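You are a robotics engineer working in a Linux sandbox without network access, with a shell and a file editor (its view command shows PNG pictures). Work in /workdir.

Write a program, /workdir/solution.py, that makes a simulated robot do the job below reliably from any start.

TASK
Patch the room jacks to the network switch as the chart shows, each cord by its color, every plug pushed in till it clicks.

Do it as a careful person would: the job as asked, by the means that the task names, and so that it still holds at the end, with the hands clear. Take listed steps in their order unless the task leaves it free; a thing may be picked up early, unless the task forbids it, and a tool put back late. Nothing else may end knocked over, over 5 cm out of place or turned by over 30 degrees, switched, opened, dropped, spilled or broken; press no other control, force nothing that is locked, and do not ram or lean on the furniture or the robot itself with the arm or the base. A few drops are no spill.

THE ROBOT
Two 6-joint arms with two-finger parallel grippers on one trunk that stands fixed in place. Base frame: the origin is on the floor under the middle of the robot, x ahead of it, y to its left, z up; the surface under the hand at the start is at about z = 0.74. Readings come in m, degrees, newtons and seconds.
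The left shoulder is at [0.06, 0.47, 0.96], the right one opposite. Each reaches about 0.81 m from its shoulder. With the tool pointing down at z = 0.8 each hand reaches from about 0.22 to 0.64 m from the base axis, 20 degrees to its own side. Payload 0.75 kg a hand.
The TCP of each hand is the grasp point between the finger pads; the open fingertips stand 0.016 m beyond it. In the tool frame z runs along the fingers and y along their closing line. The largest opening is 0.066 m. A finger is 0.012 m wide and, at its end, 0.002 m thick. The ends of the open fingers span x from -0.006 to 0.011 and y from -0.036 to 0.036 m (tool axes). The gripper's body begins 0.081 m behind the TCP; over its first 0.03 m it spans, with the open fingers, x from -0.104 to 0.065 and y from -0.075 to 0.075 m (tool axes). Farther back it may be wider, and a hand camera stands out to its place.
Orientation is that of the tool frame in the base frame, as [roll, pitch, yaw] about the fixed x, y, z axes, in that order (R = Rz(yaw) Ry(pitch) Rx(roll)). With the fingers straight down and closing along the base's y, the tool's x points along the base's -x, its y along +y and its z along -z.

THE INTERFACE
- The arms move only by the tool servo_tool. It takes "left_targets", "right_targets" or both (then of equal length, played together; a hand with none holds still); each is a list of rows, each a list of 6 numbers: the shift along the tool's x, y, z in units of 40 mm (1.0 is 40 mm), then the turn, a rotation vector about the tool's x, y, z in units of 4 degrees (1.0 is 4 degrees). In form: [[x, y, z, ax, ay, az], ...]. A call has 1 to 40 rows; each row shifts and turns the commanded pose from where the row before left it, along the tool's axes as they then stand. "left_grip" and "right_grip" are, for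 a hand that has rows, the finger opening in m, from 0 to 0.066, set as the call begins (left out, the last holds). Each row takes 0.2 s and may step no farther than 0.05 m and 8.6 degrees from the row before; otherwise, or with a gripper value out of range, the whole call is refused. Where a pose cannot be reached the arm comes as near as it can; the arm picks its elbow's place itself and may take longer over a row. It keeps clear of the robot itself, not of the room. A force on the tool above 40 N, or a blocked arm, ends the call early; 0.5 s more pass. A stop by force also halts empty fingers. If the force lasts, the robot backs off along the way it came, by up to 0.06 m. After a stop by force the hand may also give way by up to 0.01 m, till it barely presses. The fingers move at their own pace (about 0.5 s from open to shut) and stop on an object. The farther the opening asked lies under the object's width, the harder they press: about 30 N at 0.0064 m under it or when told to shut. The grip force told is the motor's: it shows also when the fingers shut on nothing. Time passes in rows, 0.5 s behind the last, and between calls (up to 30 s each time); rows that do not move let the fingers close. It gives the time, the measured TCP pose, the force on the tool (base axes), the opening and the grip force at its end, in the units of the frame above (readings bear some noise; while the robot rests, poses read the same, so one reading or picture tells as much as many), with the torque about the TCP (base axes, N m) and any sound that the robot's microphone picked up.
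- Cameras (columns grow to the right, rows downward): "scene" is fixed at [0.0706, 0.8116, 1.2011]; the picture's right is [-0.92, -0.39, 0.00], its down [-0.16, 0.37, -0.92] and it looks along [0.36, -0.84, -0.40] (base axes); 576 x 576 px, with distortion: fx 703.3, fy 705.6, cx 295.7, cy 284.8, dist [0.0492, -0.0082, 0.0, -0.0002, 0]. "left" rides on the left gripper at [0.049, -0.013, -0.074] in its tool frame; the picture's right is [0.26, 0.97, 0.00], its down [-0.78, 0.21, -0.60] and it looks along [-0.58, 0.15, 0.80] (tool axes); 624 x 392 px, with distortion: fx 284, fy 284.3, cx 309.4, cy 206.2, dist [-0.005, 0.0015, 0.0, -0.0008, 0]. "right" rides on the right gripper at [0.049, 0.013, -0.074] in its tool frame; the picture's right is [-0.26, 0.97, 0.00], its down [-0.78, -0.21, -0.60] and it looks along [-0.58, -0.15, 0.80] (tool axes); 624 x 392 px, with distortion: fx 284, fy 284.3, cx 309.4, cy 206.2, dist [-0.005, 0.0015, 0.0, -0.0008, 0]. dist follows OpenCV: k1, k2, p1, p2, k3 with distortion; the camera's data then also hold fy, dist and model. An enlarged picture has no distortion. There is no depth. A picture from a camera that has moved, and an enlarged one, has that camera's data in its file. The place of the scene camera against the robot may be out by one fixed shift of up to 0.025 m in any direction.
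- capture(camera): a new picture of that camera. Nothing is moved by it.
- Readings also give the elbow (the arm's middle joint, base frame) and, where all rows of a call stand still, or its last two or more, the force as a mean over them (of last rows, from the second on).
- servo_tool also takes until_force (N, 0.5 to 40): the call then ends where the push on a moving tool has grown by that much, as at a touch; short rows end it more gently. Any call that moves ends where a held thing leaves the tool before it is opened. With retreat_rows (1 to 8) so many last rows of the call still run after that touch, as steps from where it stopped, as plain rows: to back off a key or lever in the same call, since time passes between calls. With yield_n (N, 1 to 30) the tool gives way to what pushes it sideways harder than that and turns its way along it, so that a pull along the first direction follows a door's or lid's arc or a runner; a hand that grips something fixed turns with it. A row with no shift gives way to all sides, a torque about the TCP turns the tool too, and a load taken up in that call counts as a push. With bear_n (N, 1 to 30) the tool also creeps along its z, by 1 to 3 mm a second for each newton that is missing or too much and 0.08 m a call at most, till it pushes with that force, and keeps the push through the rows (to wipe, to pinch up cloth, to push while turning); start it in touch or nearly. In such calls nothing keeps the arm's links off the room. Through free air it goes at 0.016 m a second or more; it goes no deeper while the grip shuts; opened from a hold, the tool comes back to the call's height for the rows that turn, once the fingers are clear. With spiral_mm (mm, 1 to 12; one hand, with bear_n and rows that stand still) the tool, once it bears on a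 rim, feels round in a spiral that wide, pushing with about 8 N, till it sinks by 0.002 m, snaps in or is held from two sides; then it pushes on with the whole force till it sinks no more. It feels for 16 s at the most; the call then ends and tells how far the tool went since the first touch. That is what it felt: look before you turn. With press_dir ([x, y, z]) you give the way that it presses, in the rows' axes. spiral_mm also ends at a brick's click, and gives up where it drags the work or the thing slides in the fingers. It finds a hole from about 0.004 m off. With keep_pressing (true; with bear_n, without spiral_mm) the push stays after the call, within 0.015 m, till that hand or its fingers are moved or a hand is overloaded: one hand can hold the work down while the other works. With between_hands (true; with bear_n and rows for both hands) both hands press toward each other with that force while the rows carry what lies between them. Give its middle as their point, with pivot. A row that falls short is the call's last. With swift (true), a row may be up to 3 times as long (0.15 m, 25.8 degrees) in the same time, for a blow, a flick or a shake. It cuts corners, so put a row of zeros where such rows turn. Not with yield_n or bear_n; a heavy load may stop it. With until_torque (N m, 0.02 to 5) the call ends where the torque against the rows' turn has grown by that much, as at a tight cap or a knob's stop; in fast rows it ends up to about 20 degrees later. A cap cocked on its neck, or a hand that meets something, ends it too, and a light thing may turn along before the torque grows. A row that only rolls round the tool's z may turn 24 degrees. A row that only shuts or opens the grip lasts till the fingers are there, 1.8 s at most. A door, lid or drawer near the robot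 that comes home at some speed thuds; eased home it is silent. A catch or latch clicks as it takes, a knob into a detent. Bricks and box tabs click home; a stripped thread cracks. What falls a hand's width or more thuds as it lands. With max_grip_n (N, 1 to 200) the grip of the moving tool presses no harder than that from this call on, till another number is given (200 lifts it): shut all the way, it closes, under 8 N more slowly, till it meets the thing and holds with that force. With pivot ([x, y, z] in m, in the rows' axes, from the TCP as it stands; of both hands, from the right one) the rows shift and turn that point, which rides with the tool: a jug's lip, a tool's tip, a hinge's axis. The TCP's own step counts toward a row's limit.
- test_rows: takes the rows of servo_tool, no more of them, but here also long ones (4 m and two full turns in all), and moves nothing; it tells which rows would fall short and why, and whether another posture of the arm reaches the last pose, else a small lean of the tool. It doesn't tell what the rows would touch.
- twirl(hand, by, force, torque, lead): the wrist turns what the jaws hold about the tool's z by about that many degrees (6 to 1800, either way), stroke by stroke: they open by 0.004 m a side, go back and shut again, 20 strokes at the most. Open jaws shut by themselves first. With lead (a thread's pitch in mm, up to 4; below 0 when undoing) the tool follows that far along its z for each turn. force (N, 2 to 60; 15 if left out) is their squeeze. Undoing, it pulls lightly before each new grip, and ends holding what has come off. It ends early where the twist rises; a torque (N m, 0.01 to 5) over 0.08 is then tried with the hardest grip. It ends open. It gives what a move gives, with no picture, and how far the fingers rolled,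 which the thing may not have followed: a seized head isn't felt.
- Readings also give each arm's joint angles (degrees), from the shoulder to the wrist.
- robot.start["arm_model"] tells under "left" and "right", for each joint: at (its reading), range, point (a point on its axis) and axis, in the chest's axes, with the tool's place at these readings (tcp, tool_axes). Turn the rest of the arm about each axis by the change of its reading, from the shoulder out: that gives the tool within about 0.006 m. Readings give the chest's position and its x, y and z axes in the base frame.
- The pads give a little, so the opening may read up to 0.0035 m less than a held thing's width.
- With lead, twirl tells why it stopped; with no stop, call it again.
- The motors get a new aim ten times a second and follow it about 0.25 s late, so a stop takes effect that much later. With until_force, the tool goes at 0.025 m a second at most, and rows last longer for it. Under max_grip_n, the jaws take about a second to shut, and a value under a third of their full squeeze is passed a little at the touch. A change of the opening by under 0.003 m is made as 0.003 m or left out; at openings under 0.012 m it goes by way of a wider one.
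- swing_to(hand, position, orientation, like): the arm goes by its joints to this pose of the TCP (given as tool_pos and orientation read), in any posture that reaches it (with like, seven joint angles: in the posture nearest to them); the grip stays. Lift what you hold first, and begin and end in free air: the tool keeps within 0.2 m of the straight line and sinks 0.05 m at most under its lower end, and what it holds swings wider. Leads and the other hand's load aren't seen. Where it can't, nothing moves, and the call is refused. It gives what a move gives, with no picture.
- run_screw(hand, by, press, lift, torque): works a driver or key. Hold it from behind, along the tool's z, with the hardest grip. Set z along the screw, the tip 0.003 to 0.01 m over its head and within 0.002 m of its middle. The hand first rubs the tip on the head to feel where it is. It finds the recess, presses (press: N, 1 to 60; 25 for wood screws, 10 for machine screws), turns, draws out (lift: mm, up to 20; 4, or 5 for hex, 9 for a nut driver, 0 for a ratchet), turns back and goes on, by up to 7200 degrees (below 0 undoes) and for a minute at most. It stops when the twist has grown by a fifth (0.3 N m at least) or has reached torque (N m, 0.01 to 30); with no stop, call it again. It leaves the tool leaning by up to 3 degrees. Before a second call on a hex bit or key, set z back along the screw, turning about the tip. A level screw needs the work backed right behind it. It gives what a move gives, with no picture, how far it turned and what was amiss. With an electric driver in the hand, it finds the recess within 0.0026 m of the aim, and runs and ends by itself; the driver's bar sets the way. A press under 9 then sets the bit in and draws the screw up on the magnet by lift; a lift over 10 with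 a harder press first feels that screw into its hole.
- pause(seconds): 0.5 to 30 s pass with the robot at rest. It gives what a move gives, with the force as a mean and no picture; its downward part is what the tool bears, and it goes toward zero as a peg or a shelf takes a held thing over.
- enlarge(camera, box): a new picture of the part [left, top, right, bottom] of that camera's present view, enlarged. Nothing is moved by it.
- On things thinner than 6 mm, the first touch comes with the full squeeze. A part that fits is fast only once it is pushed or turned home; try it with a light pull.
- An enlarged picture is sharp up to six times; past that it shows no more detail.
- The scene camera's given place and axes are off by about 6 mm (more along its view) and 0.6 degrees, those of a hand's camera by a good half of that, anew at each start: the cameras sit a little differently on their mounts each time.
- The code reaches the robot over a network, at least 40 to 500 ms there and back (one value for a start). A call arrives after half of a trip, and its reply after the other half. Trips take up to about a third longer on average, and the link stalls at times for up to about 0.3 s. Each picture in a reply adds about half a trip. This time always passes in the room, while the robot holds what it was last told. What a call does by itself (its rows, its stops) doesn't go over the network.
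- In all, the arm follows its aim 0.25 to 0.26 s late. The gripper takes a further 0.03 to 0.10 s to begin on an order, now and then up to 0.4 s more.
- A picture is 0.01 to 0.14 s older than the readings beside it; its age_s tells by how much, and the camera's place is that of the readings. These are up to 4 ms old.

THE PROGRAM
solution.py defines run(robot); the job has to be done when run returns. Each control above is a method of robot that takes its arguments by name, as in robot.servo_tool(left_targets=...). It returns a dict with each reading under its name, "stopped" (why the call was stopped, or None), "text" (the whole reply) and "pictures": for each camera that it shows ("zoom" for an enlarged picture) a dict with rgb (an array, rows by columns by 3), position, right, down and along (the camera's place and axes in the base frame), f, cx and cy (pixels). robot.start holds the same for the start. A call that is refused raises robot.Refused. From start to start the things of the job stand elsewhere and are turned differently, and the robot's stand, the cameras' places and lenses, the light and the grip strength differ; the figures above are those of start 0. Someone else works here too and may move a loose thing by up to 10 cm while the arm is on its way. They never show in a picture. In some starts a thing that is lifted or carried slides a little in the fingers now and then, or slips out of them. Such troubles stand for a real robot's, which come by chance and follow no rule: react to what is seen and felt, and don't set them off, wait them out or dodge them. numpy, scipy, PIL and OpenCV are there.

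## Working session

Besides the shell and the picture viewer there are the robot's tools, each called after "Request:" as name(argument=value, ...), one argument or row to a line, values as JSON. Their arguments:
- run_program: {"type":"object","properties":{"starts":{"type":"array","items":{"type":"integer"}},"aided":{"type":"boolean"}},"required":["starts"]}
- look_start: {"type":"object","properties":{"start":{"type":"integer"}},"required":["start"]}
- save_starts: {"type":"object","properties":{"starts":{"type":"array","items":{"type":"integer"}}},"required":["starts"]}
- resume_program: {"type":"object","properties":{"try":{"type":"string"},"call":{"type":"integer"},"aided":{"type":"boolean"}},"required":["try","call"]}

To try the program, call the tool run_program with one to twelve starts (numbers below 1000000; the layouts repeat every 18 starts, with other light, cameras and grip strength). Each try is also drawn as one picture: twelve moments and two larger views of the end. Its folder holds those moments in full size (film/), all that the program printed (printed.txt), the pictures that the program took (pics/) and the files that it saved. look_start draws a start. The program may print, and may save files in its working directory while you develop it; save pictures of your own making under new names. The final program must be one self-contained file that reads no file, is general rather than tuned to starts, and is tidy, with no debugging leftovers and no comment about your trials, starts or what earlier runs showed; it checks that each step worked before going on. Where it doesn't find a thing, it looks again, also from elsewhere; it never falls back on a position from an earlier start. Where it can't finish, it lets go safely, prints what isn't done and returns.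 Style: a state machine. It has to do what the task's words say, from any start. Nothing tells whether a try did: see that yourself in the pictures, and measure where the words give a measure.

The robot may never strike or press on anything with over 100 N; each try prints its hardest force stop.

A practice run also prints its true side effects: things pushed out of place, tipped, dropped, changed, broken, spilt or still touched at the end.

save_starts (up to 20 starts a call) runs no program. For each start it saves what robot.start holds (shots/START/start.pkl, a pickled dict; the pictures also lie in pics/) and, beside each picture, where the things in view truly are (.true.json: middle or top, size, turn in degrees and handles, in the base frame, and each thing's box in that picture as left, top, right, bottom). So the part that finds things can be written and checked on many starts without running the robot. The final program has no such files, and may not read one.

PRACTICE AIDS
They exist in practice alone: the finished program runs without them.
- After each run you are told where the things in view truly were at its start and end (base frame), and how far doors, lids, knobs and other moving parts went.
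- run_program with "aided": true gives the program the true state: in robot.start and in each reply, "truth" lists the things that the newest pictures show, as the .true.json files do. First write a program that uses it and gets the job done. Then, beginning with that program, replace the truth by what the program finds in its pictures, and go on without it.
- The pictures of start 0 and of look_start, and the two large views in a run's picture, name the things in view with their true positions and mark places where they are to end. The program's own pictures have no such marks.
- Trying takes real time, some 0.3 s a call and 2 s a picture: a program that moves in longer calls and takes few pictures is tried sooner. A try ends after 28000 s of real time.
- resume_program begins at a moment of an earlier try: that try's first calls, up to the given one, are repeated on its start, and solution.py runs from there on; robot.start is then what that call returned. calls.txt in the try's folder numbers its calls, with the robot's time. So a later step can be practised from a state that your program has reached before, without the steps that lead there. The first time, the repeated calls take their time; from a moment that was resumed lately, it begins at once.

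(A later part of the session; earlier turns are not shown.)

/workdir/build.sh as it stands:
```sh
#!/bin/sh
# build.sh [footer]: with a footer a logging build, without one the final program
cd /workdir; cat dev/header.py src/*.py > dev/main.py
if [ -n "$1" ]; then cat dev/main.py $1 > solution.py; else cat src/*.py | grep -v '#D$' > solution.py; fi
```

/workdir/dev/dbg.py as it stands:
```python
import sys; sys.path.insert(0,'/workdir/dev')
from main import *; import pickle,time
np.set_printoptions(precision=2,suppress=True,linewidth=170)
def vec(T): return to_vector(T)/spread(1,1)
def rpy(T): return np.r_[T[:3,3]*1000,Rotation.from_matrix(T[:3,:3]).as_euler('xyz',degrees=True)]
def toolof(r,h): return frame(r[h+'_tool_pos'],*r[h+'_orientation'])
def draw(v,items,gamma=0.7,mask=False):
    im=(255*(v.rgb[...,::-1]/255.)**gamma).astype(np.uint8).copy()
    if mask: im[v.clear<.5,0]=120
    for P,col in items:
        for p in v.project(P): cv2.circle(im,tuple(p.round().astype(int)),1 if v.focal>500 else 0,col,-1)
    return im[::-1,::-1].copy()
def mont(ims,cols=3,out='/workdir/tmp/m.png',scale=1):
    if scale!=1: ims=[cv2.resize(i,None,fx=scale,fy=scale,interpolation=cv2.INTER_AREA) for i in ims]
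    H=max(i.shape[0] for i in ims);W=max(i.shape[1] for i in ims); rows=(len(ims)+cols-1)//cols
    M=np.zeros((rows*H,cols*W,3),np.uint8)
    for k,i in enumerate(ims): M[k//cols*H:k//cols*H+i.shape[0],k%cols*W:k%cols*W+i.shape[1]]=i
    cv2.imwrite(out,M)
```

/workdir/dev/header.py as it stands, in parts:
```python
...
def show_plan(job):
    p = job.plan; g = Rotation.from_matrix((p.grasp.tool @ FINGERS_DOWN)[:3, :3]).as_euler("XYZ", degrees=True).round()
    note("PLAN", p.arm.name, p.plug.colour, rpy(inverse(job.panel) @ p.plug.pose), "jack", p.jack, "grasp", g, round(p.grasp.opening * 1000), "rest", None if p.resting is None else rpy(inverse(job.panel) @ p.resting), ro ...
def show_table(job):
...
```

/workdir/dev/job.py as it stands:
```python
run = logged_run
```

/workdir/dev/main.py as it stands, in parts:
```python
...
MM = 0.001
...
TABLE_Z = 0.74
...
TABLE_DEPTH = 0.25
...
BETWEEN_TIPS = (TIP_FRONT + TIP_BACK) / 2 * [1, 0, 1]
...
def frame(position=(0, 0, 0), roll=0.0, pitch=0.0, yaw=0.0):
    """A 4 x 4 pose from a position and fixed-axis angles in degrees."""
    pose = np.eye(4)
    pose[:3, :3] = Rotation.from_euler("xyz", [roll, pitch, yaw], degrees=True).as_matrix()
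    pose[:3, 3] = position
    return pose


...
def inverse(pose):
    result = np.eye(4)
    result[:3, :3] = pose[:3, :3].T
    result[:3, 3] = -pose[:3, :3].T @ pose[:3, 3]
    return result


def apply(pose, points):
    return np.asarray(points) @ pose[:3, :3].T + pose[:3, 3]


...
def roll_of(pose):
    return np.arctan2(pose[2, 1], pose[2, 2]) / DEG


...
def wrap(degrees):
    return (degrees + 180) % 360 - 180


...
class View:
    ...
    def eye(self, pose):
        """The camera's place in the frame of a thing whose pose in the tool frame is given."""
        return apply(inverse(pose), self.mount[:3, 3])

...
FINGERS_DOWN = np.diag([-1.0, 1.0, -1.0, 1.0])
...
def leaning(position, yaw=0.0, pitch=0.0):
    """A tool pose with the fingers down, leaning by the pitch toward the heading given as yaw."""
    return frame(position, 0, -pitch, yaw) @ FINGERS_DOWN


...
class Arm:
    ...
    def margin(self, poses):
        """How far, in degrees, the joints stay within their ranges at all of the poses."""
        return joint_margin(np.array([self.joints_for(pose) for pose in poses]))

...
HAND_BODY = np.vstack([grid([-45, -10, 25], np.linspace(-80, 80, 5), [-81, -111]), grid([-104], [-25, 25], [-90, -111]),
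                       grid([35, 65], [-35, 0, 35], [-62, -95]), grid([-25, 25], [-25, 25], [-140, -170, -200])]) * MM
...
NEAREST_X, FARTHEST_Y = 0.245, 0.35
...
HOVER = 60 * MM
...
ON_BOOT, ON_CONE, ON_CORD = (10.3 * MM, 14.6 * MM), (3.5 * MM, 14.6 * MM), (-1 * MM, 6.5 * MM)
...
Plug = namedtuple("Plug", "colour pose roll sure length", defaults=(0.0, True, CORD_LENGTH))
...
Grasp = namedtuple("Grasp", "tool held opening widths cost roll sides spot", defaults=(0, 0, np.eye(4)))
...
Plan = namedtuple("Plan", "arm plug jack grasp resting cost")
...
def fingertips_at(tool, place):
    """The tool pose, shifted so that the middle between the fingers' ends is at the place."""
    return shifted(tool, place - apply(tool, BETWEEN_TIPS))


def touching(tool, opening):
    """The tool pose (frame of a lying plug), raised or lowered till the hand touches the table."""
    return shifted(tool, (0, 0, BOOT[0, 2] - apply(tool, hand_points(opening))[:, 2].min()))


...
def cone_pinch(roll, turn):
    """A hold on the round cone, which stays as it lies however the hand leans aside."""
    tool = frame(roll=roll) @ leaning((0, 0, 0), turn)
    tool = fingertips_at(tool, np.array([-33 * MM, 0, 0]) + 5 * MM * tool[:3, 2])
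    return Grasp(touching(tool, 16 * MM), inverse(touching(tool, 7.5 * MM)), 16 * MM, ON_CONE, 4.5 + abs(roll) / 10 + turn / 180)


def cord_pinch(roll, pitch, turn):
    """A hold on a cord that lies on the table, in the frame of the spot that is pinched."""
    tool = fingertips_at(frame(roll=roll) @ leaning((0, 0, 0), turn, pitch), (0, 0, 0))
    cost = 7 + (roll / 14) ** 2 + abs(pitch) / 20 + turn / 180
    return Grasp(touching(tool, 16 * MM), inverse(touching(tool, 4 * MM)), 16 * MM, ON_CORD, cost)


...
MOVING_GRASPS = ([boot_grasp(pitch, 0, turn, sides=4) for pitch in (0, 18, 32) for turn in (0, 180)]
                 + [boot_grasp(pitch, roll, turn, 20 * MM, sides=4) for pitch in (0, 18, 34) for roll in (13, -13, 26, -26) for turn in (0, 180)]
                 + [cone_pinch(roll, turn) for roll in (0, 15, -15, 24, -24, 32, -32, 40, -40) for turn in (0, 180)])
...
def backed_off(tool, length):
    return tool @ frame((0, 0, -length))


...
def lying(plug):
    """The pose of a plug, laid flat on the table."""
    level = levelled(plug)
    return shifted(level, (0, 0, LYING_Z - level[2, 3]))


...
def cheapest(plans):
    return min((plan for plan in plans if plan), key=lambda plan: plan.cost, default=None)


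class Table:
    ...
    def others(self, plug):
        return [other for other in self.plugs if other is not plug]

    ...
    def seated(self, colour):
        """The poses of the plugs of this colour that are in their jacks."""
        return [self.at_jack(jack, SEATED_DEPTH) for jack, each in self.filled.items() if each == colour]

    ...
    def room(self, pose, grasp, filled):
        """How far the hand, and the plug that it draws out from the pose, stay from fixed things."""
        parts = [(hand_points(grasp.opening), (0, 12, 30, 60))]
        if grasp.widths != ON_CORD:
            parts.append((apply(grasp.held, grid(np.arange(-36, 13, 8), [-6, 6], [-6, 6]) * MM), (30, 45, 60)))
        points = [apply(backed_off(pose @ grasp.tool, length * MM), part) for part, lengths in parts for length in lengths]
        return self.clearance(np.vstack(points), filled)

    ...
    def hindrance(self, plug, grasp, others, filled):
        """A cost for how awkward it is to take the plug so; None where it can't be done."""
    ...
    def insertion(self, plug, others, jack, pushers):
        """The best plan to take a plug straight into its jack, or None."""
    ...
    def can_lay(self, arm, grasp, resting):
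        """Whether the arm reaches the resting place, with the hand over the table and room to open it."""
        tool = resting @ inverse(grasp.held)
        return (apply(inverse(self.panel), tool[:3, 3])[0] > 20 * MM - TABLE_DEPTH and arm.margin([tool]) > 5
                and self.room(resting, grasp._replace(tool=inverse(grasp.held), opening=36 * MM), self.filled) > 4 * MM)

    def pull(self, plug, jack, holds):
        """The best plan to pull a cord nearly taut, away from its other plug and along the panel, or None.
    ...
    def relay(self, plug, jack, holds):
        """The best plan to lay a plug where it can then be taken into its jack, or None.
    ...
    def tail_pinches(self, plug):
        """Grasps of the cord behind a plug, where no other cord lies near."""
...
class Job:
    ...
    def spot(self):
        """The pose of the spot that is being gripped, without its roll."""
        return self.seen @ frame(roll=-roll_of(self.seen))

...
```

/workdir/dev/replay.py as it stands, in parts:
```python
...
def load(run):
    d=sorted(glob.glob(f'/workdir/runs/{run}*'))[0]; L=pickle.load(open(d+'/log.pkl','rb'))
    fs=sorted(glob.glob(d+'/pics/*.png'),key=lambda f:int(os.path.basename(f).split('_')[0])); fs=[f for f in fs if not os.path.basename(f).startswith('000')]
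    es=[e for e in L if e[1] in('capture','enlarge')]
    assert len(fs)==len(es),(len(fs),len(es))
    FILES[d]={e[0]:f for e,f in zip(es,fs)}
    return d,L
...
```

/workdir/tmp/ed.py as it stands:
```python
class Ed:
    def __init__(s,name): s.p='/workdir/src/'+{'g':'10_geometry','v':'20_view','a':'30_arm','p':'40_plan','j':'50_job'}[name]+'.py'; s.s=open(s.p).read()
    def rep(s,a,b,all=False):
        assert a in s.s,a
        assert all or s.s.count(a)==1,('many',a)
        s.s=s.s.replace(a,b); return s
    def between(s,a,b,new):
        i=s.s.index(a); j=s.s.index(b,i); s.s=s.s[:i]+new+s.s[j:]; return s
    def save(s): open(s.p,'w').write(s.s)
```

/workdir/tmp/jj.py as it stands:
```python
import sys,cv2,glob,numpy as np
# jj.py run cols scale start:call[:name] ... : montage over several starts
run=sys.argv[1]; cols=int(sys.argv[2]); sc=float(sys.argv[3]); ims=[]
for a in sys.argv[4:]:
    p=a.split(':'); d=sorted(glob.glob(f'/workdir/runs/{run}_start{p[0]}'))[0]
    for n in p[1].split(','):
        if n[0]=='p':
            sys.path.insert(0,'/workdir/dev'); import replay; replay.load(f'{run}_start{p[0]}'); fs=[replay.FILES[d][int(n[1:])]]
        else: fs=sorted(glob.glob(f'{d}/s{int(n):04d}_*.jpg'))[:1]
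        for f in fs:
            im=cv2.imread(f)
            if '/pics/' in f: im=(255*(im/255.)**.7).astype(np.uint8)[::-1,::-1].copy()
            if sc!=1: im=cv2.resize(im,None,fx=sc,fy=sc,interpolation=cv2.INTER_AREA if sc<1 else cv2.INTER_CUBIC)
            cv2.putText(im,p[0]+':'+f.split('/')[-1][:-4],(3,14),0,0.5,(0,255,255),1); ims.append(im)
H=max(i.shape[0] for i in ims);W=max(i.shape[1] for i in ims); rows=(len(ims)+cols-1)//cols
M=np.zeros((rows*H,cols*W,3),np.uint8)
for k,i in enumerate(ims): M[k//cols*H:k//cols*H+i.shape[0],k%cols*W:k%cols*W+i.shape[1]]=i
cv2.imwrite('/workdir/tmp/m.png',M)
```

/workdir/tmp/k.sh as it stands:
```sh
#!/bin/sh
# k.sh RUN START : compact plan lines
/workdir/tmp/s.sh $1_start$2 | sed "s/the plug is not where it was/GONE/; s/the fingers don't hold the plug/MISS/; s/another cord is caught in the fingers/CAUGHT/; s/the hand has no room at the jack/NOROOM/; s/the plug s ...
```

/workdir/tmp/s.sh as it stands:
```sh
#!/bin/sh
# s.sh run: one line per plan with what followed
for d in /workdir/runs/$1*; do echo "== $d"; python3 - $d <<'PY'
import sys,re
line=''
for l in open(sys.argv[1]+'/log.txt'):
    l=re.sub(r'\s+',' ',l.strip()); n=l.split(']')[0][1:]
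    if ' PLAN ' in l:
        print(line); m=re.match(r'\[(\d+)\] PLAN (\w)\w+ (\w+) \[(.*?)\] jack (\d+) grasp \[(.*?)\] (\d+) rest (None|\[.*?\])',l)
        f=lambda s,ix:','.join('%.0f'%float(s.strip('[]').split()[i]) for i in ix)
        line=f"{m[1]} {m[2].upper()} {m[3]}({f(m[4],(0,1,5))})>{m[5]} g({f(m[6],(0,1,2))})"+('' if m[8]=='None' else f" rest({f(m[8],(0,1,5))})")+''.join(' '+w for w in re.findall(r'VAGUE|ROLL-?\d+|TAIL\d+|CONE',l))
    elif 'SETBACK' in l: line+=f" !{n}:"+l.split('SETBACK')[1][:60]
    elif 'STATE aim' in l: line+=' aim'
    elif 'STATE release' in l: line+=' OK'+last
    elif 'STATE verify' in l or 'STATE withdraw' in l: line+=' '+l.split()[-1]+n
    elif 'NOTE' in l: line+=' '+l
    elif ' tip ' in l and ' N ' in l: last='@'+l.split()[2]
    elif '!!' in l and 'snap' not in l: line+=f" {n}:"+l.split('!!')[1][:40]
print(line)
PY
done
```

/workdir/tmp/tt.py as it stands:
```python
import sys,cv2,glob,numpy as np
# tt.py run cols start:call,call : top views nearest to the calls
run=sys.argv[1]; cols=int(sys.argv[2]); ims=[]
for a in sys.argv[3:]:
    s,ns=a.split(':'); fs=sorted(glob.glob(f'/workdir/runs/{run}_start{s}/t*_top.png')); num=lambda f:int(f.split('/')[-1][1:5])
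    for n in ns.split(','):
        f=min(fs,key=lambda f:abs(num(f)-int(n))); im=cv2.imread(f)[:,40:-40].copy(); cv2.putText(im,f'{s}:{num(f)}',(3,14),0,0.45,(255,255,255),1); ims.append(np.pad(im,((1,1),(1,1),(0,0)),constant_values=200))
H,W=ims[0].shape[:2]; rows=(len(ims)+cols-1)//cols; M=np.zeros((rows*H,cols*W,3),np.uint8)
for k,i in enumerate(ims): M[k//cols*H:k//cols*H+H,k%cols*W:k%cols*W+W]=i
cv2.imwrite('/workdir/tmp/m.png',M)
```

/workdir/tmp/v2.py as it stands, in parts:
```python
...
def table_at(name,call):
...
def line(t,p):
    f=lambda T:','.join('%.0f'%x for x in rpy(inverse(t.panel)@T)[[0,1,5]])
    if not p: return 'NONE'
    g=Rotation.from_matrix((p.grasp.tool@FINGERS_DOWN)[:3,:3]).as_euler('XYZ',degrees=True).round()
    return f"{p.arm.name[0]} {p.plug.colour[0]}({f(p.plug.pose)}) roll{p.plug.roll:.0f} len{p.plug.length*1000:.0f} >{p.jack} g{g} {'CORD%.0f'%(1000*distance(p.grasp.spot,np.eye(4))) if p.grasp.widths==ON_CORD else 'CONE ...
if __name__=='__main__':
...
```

Request:
resume_program(
  try="031_start61",
  call=635,
)

```text
start 61: the program ran to its end; ended at 1449 s after 110 calls; force stops 0; side effects: none; picture: runs/033_start61/film.png
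truly, at the start (base frame, m): blue patch cord middle [0.263, 0.008, 0.744]; blue plug middle [0.222, 0.129, 0.746], turned 8.0 degrees; blue plug middle [0.27, 0.129, 0.746], turned 8.0 degrees; red patch cord middle [0.404, 0.394, 0.743]; red plug middle [0.338, 0.293, 0.746], turned 150.0 degrees; red plug middle [0.38, 0.269, 0.746], turned 150.0 degrees; green patch cord middle [0.291, -0.118, 0.743]; green plug middle [0.325, 0.002, 0.747], turned -29.0 degrees; green plug middle [0.359, -0.016, 0.746], turned -24.0 degrees; yellow patch cord middle [0.309, 0.269, 0.743]; yellow plug middle [0.332, 0.161, 0.746], turned -179.0 degrees; yellow plug middle [0.38, 0.162, 0.746], turned -179.0 degrees; beige star tile middle [0.32, -0.235, 0.745], turned -89.0 degrees; black and red corner tile middle [0.41, -0.235, 0.745], turned -88.0 degrees; black border strip middle [0.235, -0.265, 0.747], turned -90.0 degrees; chrome sleeve middle [0.26, 0.58, 0.763], turned -90.0 degrees
truly, at the end (base frame, m): blue patch cord middle [0.305, 0.214, 0.765]; blue plug middle [0.403, 0.349, 0.79], turned -88.0 degrees; blue plug middle [0.403, 0.12, 0.79], turned -89.0 degrees; red patch cord middle [0.217, 0.317, 0.721]; red plug middle [0.403, 0.32, 0.79], turned -91.0 degrees; green patch cord middle [0.307, 0.181, 0.765]; green plug middle [0.403, 0.091, 0.79], turned -92.0 degrees; green plug middle [0.403, 0.26, 0.79], turned -89.0 degrees; yellow patch cord middle [0.288, 0.062, 0.765]; yellow plug middle [0.402, 0.199, 0.79], turned -88.0 degrees; yellow plug middle [0.289, -0.127, 0.75], turned 4.0 degrees; beige star tile middle [0.32, -0.235, 0.745], turned -89.0 degrees; black and red corner tile middle [0.41, -0.235, 0.745], turned -88.0 degrees; black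 border strip middle [0.235, -0.265, 0.747], turned -90.0 degrees; chrome sleeve middle [0.26, 0.58, 0.763], turned -90.0 degrees; plain red tile middle [0.5, -0.235, 0.745], turned -2.0 degrees
cut off
```

```bash
cd /workdir; tmp/k.sh 033 61 | cut -c1-1500; grep -h "closed\|shot" runs/033_start61/log.txt | cut -c1-60 | tr '\n' '|'; python3 tmp/jj.py 033 5 0.4 61:$(ls runs/033_start61/s*_{lifted,far,far5,down,open}.jpg | sed 's/.*\/s0*//; s/_.*//' | sort -n | tr '\n' ',' | sed 's/,$//')
```

```text
== /workdir/runs/033_start61||11 R y(-134,-184,-56)>10 g(0,0,0) (-137,-346,-105) ROLL90 CONE|44 R y(-95,-180,-47)>10 g(0,0,0) (-137,-346,-105) ROLL89 CONE|77 R y(-126,-312,-86)>10 g(0,0,0) (-137,-346,-105) ROLL-179 CONE|109 R y(-125,-312,-86)>10 g(0,0,180) (-137,-346,-105) ROLL-179 CONE|
[23]   closed 0.0068 [ 0.6  0.1 -1.5] [ 5.95 14.78  0.02]|[25]   shot lifted 0.0068 [ -4.4 -11.   -2.1]|[27]   shot far 0.0068 [-3.2 -3.7 -4. ]|[29]   shot far5 0.0068 [-3.2 -3.7 -4. ]|[31]   shot down 0.0065 [-4.9 -7.4 -2.1]|[33]   shot open 0.0217 [ 0.82 -0.08 -0.75]|[56]   closed 0.0065 [-0.7 -1.9 -2.7] [ 7.95 14.93 -0.41]|[58]   shot lifted 0.0065 [-1.6 -1.9 -2.7]|[60]   shot far 0.0065 [-6.1 -6.6 -3.5]|[62]   shot far5 0.0065 [-6.1 -6.6 -3.5]|[64]   shot down 0.0065 [ 3.4  5.6 -1.6]|[66]   shot open 0.0217 [-0.1   0.87 -2.47]|[88]   closed 0.0068 [0.2 1.3 4.2] [-0.91 -2.81  3.25]|[90]   shot lifted 0.0068 [ 1.1  2.  -0.8]|[92]   shot far 0.0068 [ 5.9  7.5 -1.2]|[94]   shot far5 0.0068 [ 5.9  7.5 -1.2]|[96]   shot down 0.0068 [-2.1 -2.9 -0.8]|[98]   shot open 0.0217 [ 1.15  2.81 -0.88]|
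```

View /workdir/tmp/m.png

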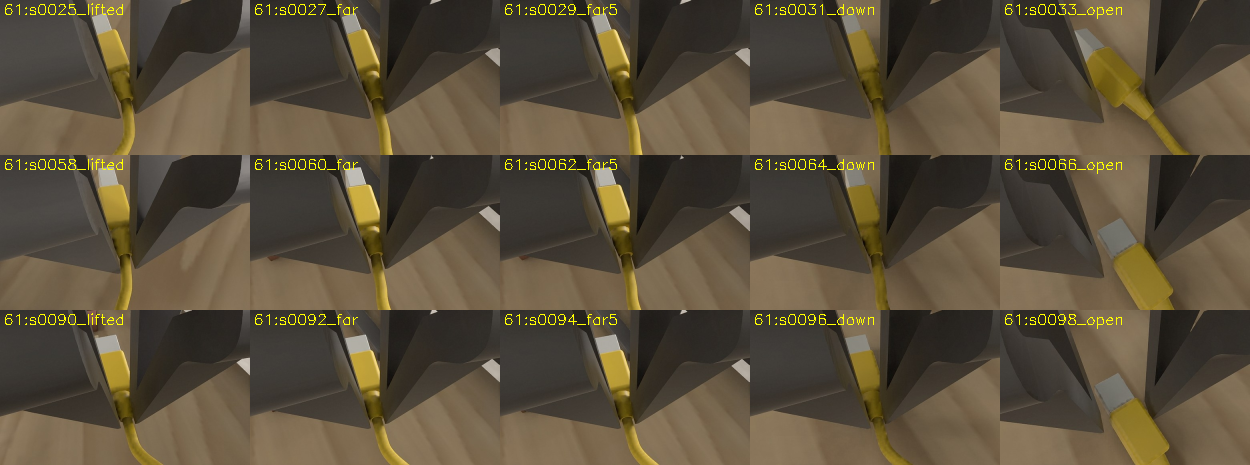

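```bash
cd /workdir/tmp; cat > e41.py <<'EOF'
from ed import Ed
p=Ed('p')
p.between('def cone_pinch(roll, turn):','def cord_pinch(','''def cone_pinch(roll, turn, spin=0):
    """A hold on the round cone, which stays as it lies however the hand leans aside. It is laid down rolled by the spin."""
    def tool(lean, opening):
        pose = frame(roll=lean) @ leaning((0, 0, 0), turn)
        return touching(fingertips_at(pose, np.array([-33 * MM, 0, 0]) + 5 * MM * pose[:3, 2]), opening)

    cost = (abs(roll + spin / 2) / 5 if spin else 4.5 + abs(roll) / 10) + turn / 180
    return Grasp(tool(roll, 16 * MM), inverse(tool(roll + spin, 7.5 * MM)), 16 * MM, ON_CONE, cost)


''')
p.rep('''CORD_PINCHES = [''','''ROLLING_PINCHES = {way: [cone_pinch(-way * roll, turn, way * spin) for roll, spin in ((22, 68), (30, 76), (38, 76), (38, 62), (44, 68))
                         for turn in (0, 180)] for way in (1, -1)}
CORD_PINCHES = [''')
p.between('    def holds(self, plug):','            tight, tool =','''    def holds(self, plug, grasps):
        """The best of these ways to take hold of a plug only to move it, as (cost, arm, grasp)."""
        holds = []
        for grasp in grasps:
''')
p.between('''                holds, hanging = self.holds(plug)''','''                plan = cheapest([plan, relay and''','''                relay = self.remedy(plug, jack)
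''')
p.rep('''    def way_in(self, plan, view, spot):''','''    def remedy(self, plug, jack):
        """The best plan for a plug that can't well be taken into its jack as it lies, or None."""
        if abs(plug.roll) > 45:
            ways = (1, -1) if abs(plug.roll) > 150 else (-np.sign(plug.roll),)
            plan = self.relay(plug, jack, self.holds(plug, [grasp for way in ways for grasp in ROLLING_PINCHES[way]]))
            if plan:
                return plan
        holds = self.holds(plug, MOVING_GRASPS + self.tail_pinches(plug))
        hanging = not plug.sure and apply(inverse(self.panel), plug.pose[:3, 3])[0] < 50 * MM - TABLE_DEPTH
        return hanging and self.pull(plug, jack, holds) or self.relay(plug, jack, holds)

    def way_in(self, plan, view, spot):''')
p.save()
EOF
python3 e41.py; cd ..; ./build.sh dev/job.py; python3 tmp/v2.py 031_start61:609,635,787,891,969 031_start54:608,694,718,857 031_start57:513,593,700,727
```

```text
031_start61 609 unseen [0, 0, 0, 0] burdened set() l y(-104,-157,-52) roll90 len480 >10 g[22.  0.  0.] CONE rest -115,-200,-2 cost -1.1 1s
031_start61 635 unseen [0, 0, 0, 0] burdened set() l y(-130,-182,-56) roll90 len480 >10 g[ -0. -18.   0.]  rest -115,-240,-56 cost -0.2 1s
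031_start61 787 unseen [0, 0, 0, 0] burdened set() l y(-126,-211,-64) roll85 len480 >10 g[ -0. -18.   0.]  rest -115,-260,-64 cost -0.4 1s
031_start61 891 unseen [0, 0, 0, 0] burdened set() l y(-133,-197,-72) roll52 len480 >10 g[-0.  0.  0.] CONE rest -115,-240,-47 cost 1.4 2s
031_start61 969 unseen [0, 0, 0, 0] burdened set() l y(-71,-178,-45) roll88 len480 >10 g[30.  0.  0.] CONE rest -115,-180,-20 cost -2.7 2s
031_start54 608 unseen [0, 0, 0, 0] burdened set() l b(-237,-60,-176) roll68 len480 >0 g[ 38.   0. 180.] CONE rest -205,60,-176 cost 14.6 0s
031_start54 694 unseen [0, 0, 0, 0] burdened set() l b(-141,145,115) roll132 len480 >0 g[ 22.   0. 180.] CONE rest -115,200,115 cost 8.7 1s
031_start54 718 unseen [0, 0, 0, 0] burdened set() l b(-121,184,100) roll-179 len480 >0 g[-38.   0. 180.] CONE rest -160,180,75 cost -0.8 1s
031_start54 857 unseen [0, 0, 0, 0] burdened set() l b(-144,215,102) roll150 len480 >0 g[ 22.   0. 180.] CONE rest -100,200,102 cost 9.1 1s
031_start57 513 unseen [0, 0, 0, 0] burdened set() l b(-94,171,82) roll-41 len480 >6 g[-16. -38.   0.]   cost 5.6 1s
031_start57 593 unseen [0, 0, 0, 0] burdened set() l b(-158,115,83) roll60 len480 >6 g[ 22.   0. 180.] CONE rest -130,140,83 cost 10.6 1s
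031_start57 700 unseen [0, 0, 0, 0] burdened set() l b(-195,96,98) roll-122 len480 >6 g[-30.   0. 180.] CONE rest -205,220,98 cost 13.1 3s
031_start57 727 unseen [0, 0, 0, 0] burdened set() l b(-184,152,100) roll-49 len480 >6 g[-30.   0. 180.] CONE rest -205,220,100 cost 12.3 3s
```

```bash
cd /workdir; cat > tmp/v4.py <<'EOF'
import sys; sys.path.insert(0,'/workdir/tmp')
from v2 import *
t,n=table_at('031_start61',635); plug=[p for p in t.plugs if p.colour=='yellow'][0]
for g in ROLLING_PINCHES[-1]:
    tool=plug.pose@g.tool
    print(Rotation.from_matrix((g.tool@FINGERS_DOWN)[:3,:3]).as_euler('XYZ',degrees=True).round(),t.hindrance(plug,g,[],t.filled),round(t.room(plug.pose,g,t.filled)*1000),[round(a.margin([tool,backed_off(tool,HOVER)])) for a in t.arms], (apply(tool,HAND_BODY)[:,2].min()-TABLE_Z).round(3), (apply(lying(plug.pose)@inverse(g.held),HAND_BODY)[:,2].min()-TABLE_Z).round(3),apply(inverse(g.held),BETWEEN_TIPS)*1000,apply(g.tool,BETWEEN_TIPS)*1000)
EOF
python3 tmp/v4.py
```

```text
[22.  0.  0.] None -10 [18, 20] 0.063 0.014 [-33.    -3.6   -1.88] [-33.     1.87  -2.45]
[ 22.   0. 180.] None -23 [19, 25] 0.063 0.014 [-33.    -3.6   -1.88] [-33.     1.87  -2.45]
[30.  0.  0.] None -20 [15, 0] 0.049 0.014 [-33.    -3.6   -1.88] [-33.     2.5   -1.13]
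[ 30.   0. 180.] None -30 [16, 18] 0.049 0.014 [-33.    -3.6   -1.88] [-33.     2.5   -1.13]
[38.  0.  0.] None -33 [12, 5] 0.034 0.031 [-33.    -3.08  -2.53] [-33.     3.08   0.08]
[ 38.   0. 180.] None -43 [12, 17] 0.034 0.031 [-33.    -3.08  -2.53] [-33.     3.08   0.08]
[38.  0.  0.] None -33 [12, 5] 0.034 0.059 [-33.    -2.03  -3.84] [-33.     3.08   0.08]
[ 38.   0. 180.] None -43 [12, 17] 0.034 0.059 [-33.    -2.03  -3.84] [-33.     3.08   0.08]
[44.  0.  0.] None -37 [9, 18] 0.021 0.059 [-33.    -2.03  -3.84] [-33.     3.47   0.91]
[ 44.   0. 180.] None -50 [9, 19] 0.021 0.059 [-33.    -2.03  -3.84] [-33.     3.47   0.91]
```

```bash
cd /workdir; cat > tmp/v5.py <<'EOF'
import sys,re; sys.path.insert(0,'/workdir/dev')
from corp import *
rows=[]
for f in sorted(glob.glob('/workdir/tmp/corpus/*.pkl')):
    name=os.path.basename(f)[:-4]; C=pickle.load(open(f,'rb'))
    for l in open(f'/workdir/runs/{name}/log.txt'):
        m=re.match(r'\[(\d+)\]\s+closed ([\d.]+)',l)
        if not m: continue
        n=int(m[1]); ks=[k for k in C if k<n]
        if not ks or n-max(ks)>5: continue
        e=C[max(ks)]; g=e['plan'] and e['plan']['grasp']
        if not g or e['seen'] is None or g[3][0]<0.009: continue
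        hand=Rotation.from_matrix((g[0]@FINGERS_DOWN)[:3,:3]).as_euler('XYZ',degrees=True)[0]
        r=roll_of(e['seen']); d=wrap((r-hand)*4)/4
        rows.append((abs(d),name[:3]+':'+name[-2:],n,round(r),round(hand),float(m[2])*1000))
rows.sort(reverse=True)
print(len(rows)); print(' | '.join('%.0f %s@%d r%d h%d w%.1f'%r for r in rows[:48]))
EOF
python3 tmp/v5.py
```

```text
234
35 031:58@499 r35 h0 w17.3 | 34 031:50@839 r34 h0 w17.4 | 33 031:57@796 r69 h36 w17.1 | 30 027:35@346 r38 h8 w12.9 | 29 027:38@55 r-1 h28 w13.0 | 28 031:57@501 r-44 h-16 w16.9 | 28 027:44@107 r0 h28 w12.9 | 28 027:38@242 r0 h-28 w13.1 | 28 027:39@650 r0 h28 w5.8 | 27 027:36@428 r1 h28 w12.9 | 26 031:58@552 r26 h0 w13.0 | 26 027:35@459 r34 h8 w12.9 | 26 027:39@275 r0 h26 w0.0 | 26 031:50@979 r34 h8 w13.0 | 24 031:50@802 r50 h26 w12.8 | 24 031:57@480 r-40 h-16 w16.9 | 23 027:34@53 r-1 h22 w13.4 | 22 031:54@70 r0 h-22 w13.1 | 22 030:49@96 r0 h-22 w12.9 | 22 027:36@65 r0 h-22 w12.9 | 22 027:42@345 r0 h-22 w13.3 | 22 031:50@107 r0 h-22 w15.4 | 22 027:35@264 r-22 h0 w12.9 | 22 031:61@1067 r38 h16 w13.0 | 20 027:44@421 r20 h0 w12.9 | 19 031:61@253 r-19 h0 w13.0 | 17 027:35@287 r-17 h0 w12.9 | 17 027:44@377 r-1 h16 w12.9 | 17 027:37@384 r17 h0 w13.0 | 17 027:43@336 r-1 h16 w12.9 | 17 031:54@106 r-1 h16 w0.0 | 16 027:38@91 r0 h-16 w13.0 | 16 031:61@366 r0 h16 w12.7 | 16 030:49@60 r0 h-16 w12.9 | 16 030:47@595 r0 h-16 w13.0 | 16 027:43@65 r0 h16 w12.9 | 16 027:43@100 r0 h16 w12.9 | 16 027:35@67 r0 h16 w12.9 | 16 030:47@240 r0 h16 w13.0 | 16 031:58@136 r0 h-16 w13.0 | 16 027:41@146 r0 h-16 w14.2 | 16 027:38@267 r0 h-16 w12.9 | 16 030:49@295 r16 h0 w12.9 | 15 031:58@301 r15 h0 w13.0 | 15 027:37@205 r1 h16 w12.9 | 15 031:57@369 r13 h28 w12.9 | 14 027:35@581 r36 h22 w12.9 | 14 027:35@603 r36 h22 w12.9
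```

```bash
cd /workdir/tmp; cat > e42.py <<'EOF'
from ed import Ed
p=Ed('p')
p.between('ROLLING_PINCHES = {','CORD_PINCHES = [','')
p.rep('''# The grasp suits a plug with the given roll, and so many rolls evenly spaced around (0 for any).
Grasp = namedtuple("Grasp", "tool held opening widths cost roll sides spot", defaults=(0, 0, np.eye(4)))''','''# The grasp suits a plug with the given roll, and so many rolls evenly spaced around (0 for any). It rolls it on by the spin.
Grasp = namedtuple("Grasp", "tool held opening widths cost roll sides spin spot", defaults=(0, 0, 0, np.eye(4)))''')
p.between('def cone_pinch(roll, turn, spin=0):','def cord_pinch(','''def cone_pinch(roll, turn, spin=0):
    """A hold on the round cone, which stays as it lies however the hand leans aside."""
    def tool(lean, opening):
        pose = frame(roll=lean) @ leaning((0, 0, 0), turn)
        return touching(fingertips_at(pose, np.array([-33 * MM, 0, 0]) + 5 * MM * pose[:3, 2]), opening)

    cost = 4.5 + abs(roll + spin / 2) / 10 + turn / 180
    return Grasp(tool(roll, 16 * MM), inverse(tool(roll + spin, 7.5 * MM)), 16 * MM, ON_CONE, cost, spin=spin)


''')
p.rep("cost = grasp.cost + 2 * askew ** 2","cost = grasp.cost + (3 + 3 * (abs(plug.roll) > 15)) * askew ** 2")
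p.rep('''                    onward = self.insertion(Plug(plug.colour, resting), self.others(plug), jack, pushers)
                    best = cheapest([best, onward and Plan(arm, plug, jack, grasp, resting, cost + extra + strain + onward.cost)])
''','''                    laid = Plug(plug.colour, resting, wrap(90 * round((plug.roll + grasp.spin) / 90)))
                    onward = self.next_step(laid, self.others(plug), jack, pushers)
                    best = cheapest([best, onward and Plan(arm, plug, jack, grasp, resting, cost + extra + strain + onward.cost)])
''')
p.rep('''    def relay(self, plug, jack, holds):
        """The best plan to lay a plug where it can then be taken into its jack, or None.''','''    def next_step(self, plug, others, jack, pushers):
        """The best plan for a plug that has been laid down, or None: into its jack, or else to be rolled where it lies."""
        if not plug.roll:
            return self.insertion(plug, others, jack, pushers)
        return cheapest(Plan(arm, plug, jack, grasp, plug.pose, cost + abs(plug.roll) / 9)
                        for cost, arm, grasp in self.holds(plug, others, self.rolling_pinches(plug, jack)) if self.can_lay(arm, grasp, plug.pose))

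    def relay(self, plug, jack, holds):
        """The best plan to lay a plug where the next step can be taken, or None.''')
p.rep('''    def holds(self, plug, grasps):''','''    def rolling_pinches(self, plug, jack):
        """Grasps that roll a plug upright the shorter way, or the other way round where its twisted cord has rolled it back."""
        def effort(way):
            return (-way * plug.roll) % 360 + 100 * sum(plan.jack == jack and plan.grasp.spin * way > 0
                                                        and abs(wrap(plan.plug.roll - plug.roll)) < 40 for plan in self.tried)

        way = min((1, -1), key=effort)
        spin = way * min(MOST_SPIN, (-way * plug.roll) % 360)
        return [cone_pinch(lean - spin / 2, turn, spin) for lean in (0, 7, -7) for turn in (0, 180)]

    def holds(self, plug, others, grasps):''')
p.rep("self.hindrance(plug, grasp, self.others(plug), self.filled), plug.pose @ grasp.tool","self.hindrance(plug, grasp, others, self.filled), plug.pose @ grasp.tool")
p.between('        if abs(plug.roll) > 45:\n            ways','    def way_in(','''        holds = self.holds(plug, self.others(plug), MOVING_GRASPS + self.tail_pinches(plug))
        hanging = not plug.sure and apply(inverse(self.panel), plug.pose[:3, 3])[0] < 50 * MM - TABLE_DEPTH
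        rolling = self.holds(plug, self.others(plug), self.rolling_pinches(plug, jack)) if abs(plug.roll) > 25 else []
        return hanging and self.pull(plug, jack, holds) or cheapest(self.relay(plug, jack, each) for each in (holds, rolling))

''')
p.rep("TAUT = 0.8\n","TAUT = 0.8\nMOST_SPIN = 74\n")
p.rep('''        """The best plan to pull a cord nearly taut, away from its other plug and along the panel, or None.
        That undoes a loop which keeps the plug rolled, and hauls in an end that hangs over the table's edge."""
        anchors = self.seated(plug.colour) + [other.pose for other in self.others(plug) if other.colour == plug.colour]
        options = []
        for anchor, (extra, arm, grasp) in itertools.product(anchors, holds):''','''        """The best plan to haul in a cord that hangs from its jack over the table's edge, or None:
        it is pulled along the panel till it is nearly taut."""
        options = []
        for anchor, (extra, arm, grasp) in itertools.product(self.seated(plug.colour), holds):''')
p.rep("if x < -60 * MM and abs(y) < FARTHEST_Y and spot[0, 3] > NEAREST_X:","if x < -60 * MM and abs(y) < 0.3 and spot[0, 3] > NEAREST_X:")
p.rep("NEAREST_X, FARTHEST_Y = 0.245, 0.35","NEAREST_X = 0.245")
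p.save()
EOF
python3 e42.py; cd ..; sed -i 's/else "CONE" if p.grasp.widths == ON_CONE else "")/else f"CONE{p.grasp.spin:.0f}" if p.grasp.widths == ON_CONE else "")/' dev/header.py; sed -i "s/|CONE'/|CONE-?\\\\d*'/" tmp/s.sh; sed -i "s/else 'CONE' if p.grasp.widths==ON_CONE/else 'CONE%.0f'%p.grasp.spin if p.grasp.widths==ON_CONE/" tmp/v2.py; ./build.sh dev/job.py; python3 tmp/v2.py 031_start61:609,635,787,891,969 031_start54:608,694,718,857 031_start57:513,593,700,727; grep -n "CONE" tmp/s.sh
```

```text
031_start61 609 unseen [0, 0, 0, 0] burdened set() l y(-104,-157,-52) roll90 len480 >10 g[30.  0.  0.] CONE-74 rest -115,-180,-2 cost 0.8 10s
031_start61 635 unseen [0, 0, 0, 0] burdened set() l y(-130,-182,-56) roll90 len480 >10 g[ -0. -18.   0.]  rest -115,-220,-6 cost 4.4 9s
031_start61 787 unseen [0, 0, 0, 0] burdened set() l y(-126,-211,-64) roll85 len480 >10 g[ -0. -18.   0.]  rest -115,-240,11 cost 5.1 7s
031_start61 891 unseen [0, 0, 0, 0] burdened set() l y(-133,-197,-72) roll52 len480 >10 g[19.  0.  0.] CONE-52 rest -130,-240,-47 cost 3.6 8s
031_start61 969 unseen [0, 0, 0, 0] burdened set() l y(-71,-178,-45) roll88 len480 >10 g[30.  0.  0.] CONE-74 rest -115,-180,-20 cost -1.5 11s
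031_start54 608 unseen [0, 0, 0, 0] burdened set() l b(-237,-60,-176) roll68 len480 >0 g[ 41.   0. 180.] CONE-68 rest -205,60,-176 cost 16.3 2s
031_start54 694 unseen [0, 0, 0, 0] burdened set() l b(-141,145,115) roll132 len480 >0 g[-0.  0.  0.] CONE0 rest -115,180,15 cost 15.2 12s
031_start54 718 unseen [0, 0, 0, 0] burdened set() l b(-121,184,100) roll-179 len480 >0 g[-37.   0. 180.] CONE74 rest -130,200,25 cost 5.9 13s
031_start54 857 unseen [0, 0, 0, 0] burdened set() l b(-144,215,102) roll150 len480 >0 g[ 15.   0. 180.] CONE0 rest -130,240,102 cost 18.0 9s
031_start57 513 unseen [0, 0, 0, 0] burdened set() l b(-94,171,82) roll-41 len480 >6 g[-16. -38.   0.]   cost 5.7 1s
031_start57 593 unseen [0, 0, 0, 0] burdened set() l b(-158,115,83) roll60 len480 >6 g[ 23.   0. 180.] CONE-60 rest -130,140,83 cost 11.5 5s
031_start57 700 unseen [0, 0, 0, 0] burdened set() l b(-195,96,98) roll-122 len480 >6 g[-0.  0.  0.] CONE0 rest -175,160,98 cost 17.4 7s
031_start57 727 unseen [0, 0, 0, 0] burdened set() l b(-184,152,100) roll-49 len480 >6 g[-24.   0. 180.] CONE49 rest -160,180,100 cost 12.9 5s
11:        line=f"{m[1]} {m[2].upper()} {m[3]}({f(m[4],(0,1,5))})>{m[5]} g({f(m[6],(0,1,2))})"+('' if m[8]=='None' else f" rest({f(m[8],(0,1,5))})")+''.join(' '+w for w in re.findall(r'VAGUE|ROLL-?\d+|TAIL\d+|CONE-?\d*',l))
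```

```bash
cd /workdir; python3 dev/mkresume.py 380 031_start52:500 031_start61:635 031_start54:718 031_start57:593 031_start60:500 >/dev/null && ./build.sh dev/res.py && python3 -c "import solution"
```

```text
(no output)
```

Request:
resume_program(
  try="031_start61",
  call=635,
)

```text
start 61: the program ran to its end; ended at 2059 s after 380 calls; force stops 0; side effects: none; picture: runs/034_start61/film.png
truly, at the start (base frame, m): blue patch cord middle [0.263, 0.008, 0.744]; blue plug middle [0.222, 0.129, 0.746], turned 8.0 degrees; blue plug middle [0.27, 0.129, 0.746], turned 8.0 degrees; red patch cord middle [0.404, 0.394, 0.743]; red plug middle [0.338, 0.293, 0.746], turned 150.0 degrees; red plug middle [0.38, 0.269, 0.746], turned 150.0 degrees; green patch cord middle [0.291, -0.118, 0.743]; green plug middle [0.325, 0.002, 0.747], turned -29.0 degrees; green plug middle [0.359, -0.016, 0.746], turned -24.0 degrees; yellow patch cord middle [0.309, 0.269, 0.743]; yellow plug middle [0.332, 0.161, 0.746], turned -179.0 degrees; yellow plug middle [0.38, 0.162, 0.746], turned -179.0 degrees; beige star tile middle [0.32, -0.235, 0.745], turned -89.0 degrees; black and red corner tile middle [0.41, -0.235, 0.745], turned -88.0 degrees; black border strip middle [0.235, -0.265, 0.747], turned -90.0 degrees; chrome sleeve middle [0.26, 0.58, 0.763], turned -90.0 degrees
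truly, at the end (base frame, m): blue patch cord middle [0.305, 0.216, 0.764]; blue plug middle [0.403, 0.349, 0.79], turned -88.0 degrees; blue plug middle [0.403, 0.12, 0.79], turned -89.0 degrees; red patch cord middle [0.217, 0.317, 0.721]; red plug middle [0.403, 0.32, 0.79], turned -91.0 degrees; green patch cord middle [0.306, 0.184, 0.766]; green plug middle [0.403, 0.091, 0.79], turned -92.0 degrees; green plug middle [0.403, 0.26, 0.79], turned -89.0 degrees; yellow patch cord middle [0.273, 0.257, 0.779]; yellow plug middle [0.402, 0.199, 0.79], turned -88.0 degrees; yellow plug middle [0.172, 0.258, 0.752], turned -1.0 degrees; chrome sleeve middle [0.26, 0.58, 0.763], turned -90.0 degrees; worn brown cartridge middle [0.278, 0.66, 0.783], turned -90.0 degrees; red scrap tray middle [0.39, 0.61, 0.754], turned -90.0 degrees; beige star tile middle [0.32, -0.235, 0.745], turned -89.0 degrees; black border strip middle [0.235, -0.265, 0.747], turned -90.0 degrees
cut off
```

```bash
cd /workdir; tmp/k.sh 034 61 | cut -c1-1800; grep -h "closed" runs/034_start61/log.txt | cut -c1-22 | tr '\n' '|'; cat > tmp/ta.sh <<'EOF'
#!/bin/sh
# ta.sh RUN START : all top views
python3 /workdir/tmp/tt.py $1 3 $2:$(ls /workdir/runs/$1_start$2/t*_top.png | sed 's/.*\/t0*//; s/_top.png//' | head -${3:-12} | tr '\n' ',' | sed 's/,$//')
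EOF
chmod +x tmp/ta.sh; tmp/ta.sh 034 61
```

```text
== /workdir/runs/034_start61||19 L y(-130,-181,-56)>10 g(0,-18,0) (-115,-220,-6) ROLL90|54 L y(-116,-210,-48)>10 g(0,-18,0) (-115,-240,2) ROLL91|88 L y(-52,-160,-22)>10 g(0,-18,0) (-115,-100,-22) ROLL91|124 L y(-110,-114,-29)>10 g(30,0,0) (-115,-140,-4) ROLL91 CONE-74|160 L y(-130,-131,-44)>10 g(0,-18,0) (-130,120,6) ROLL77 !201: choose NONE !251: choose NONE !274: choose NONE !298: choose NONE !326: choose NONE|349 L y(-240,80,-99)>10 g(-16,-20,99) (-10,-312,-24) VAGUE TAIL98 !351: peek GONE !375: choose NONE|
[32]   closed 0.0118 [|[67]   closed 0.0118 [|[101]   closed 0.0118 |[137]   closed 0.0068 |[172]   closed 0.0118 |
```

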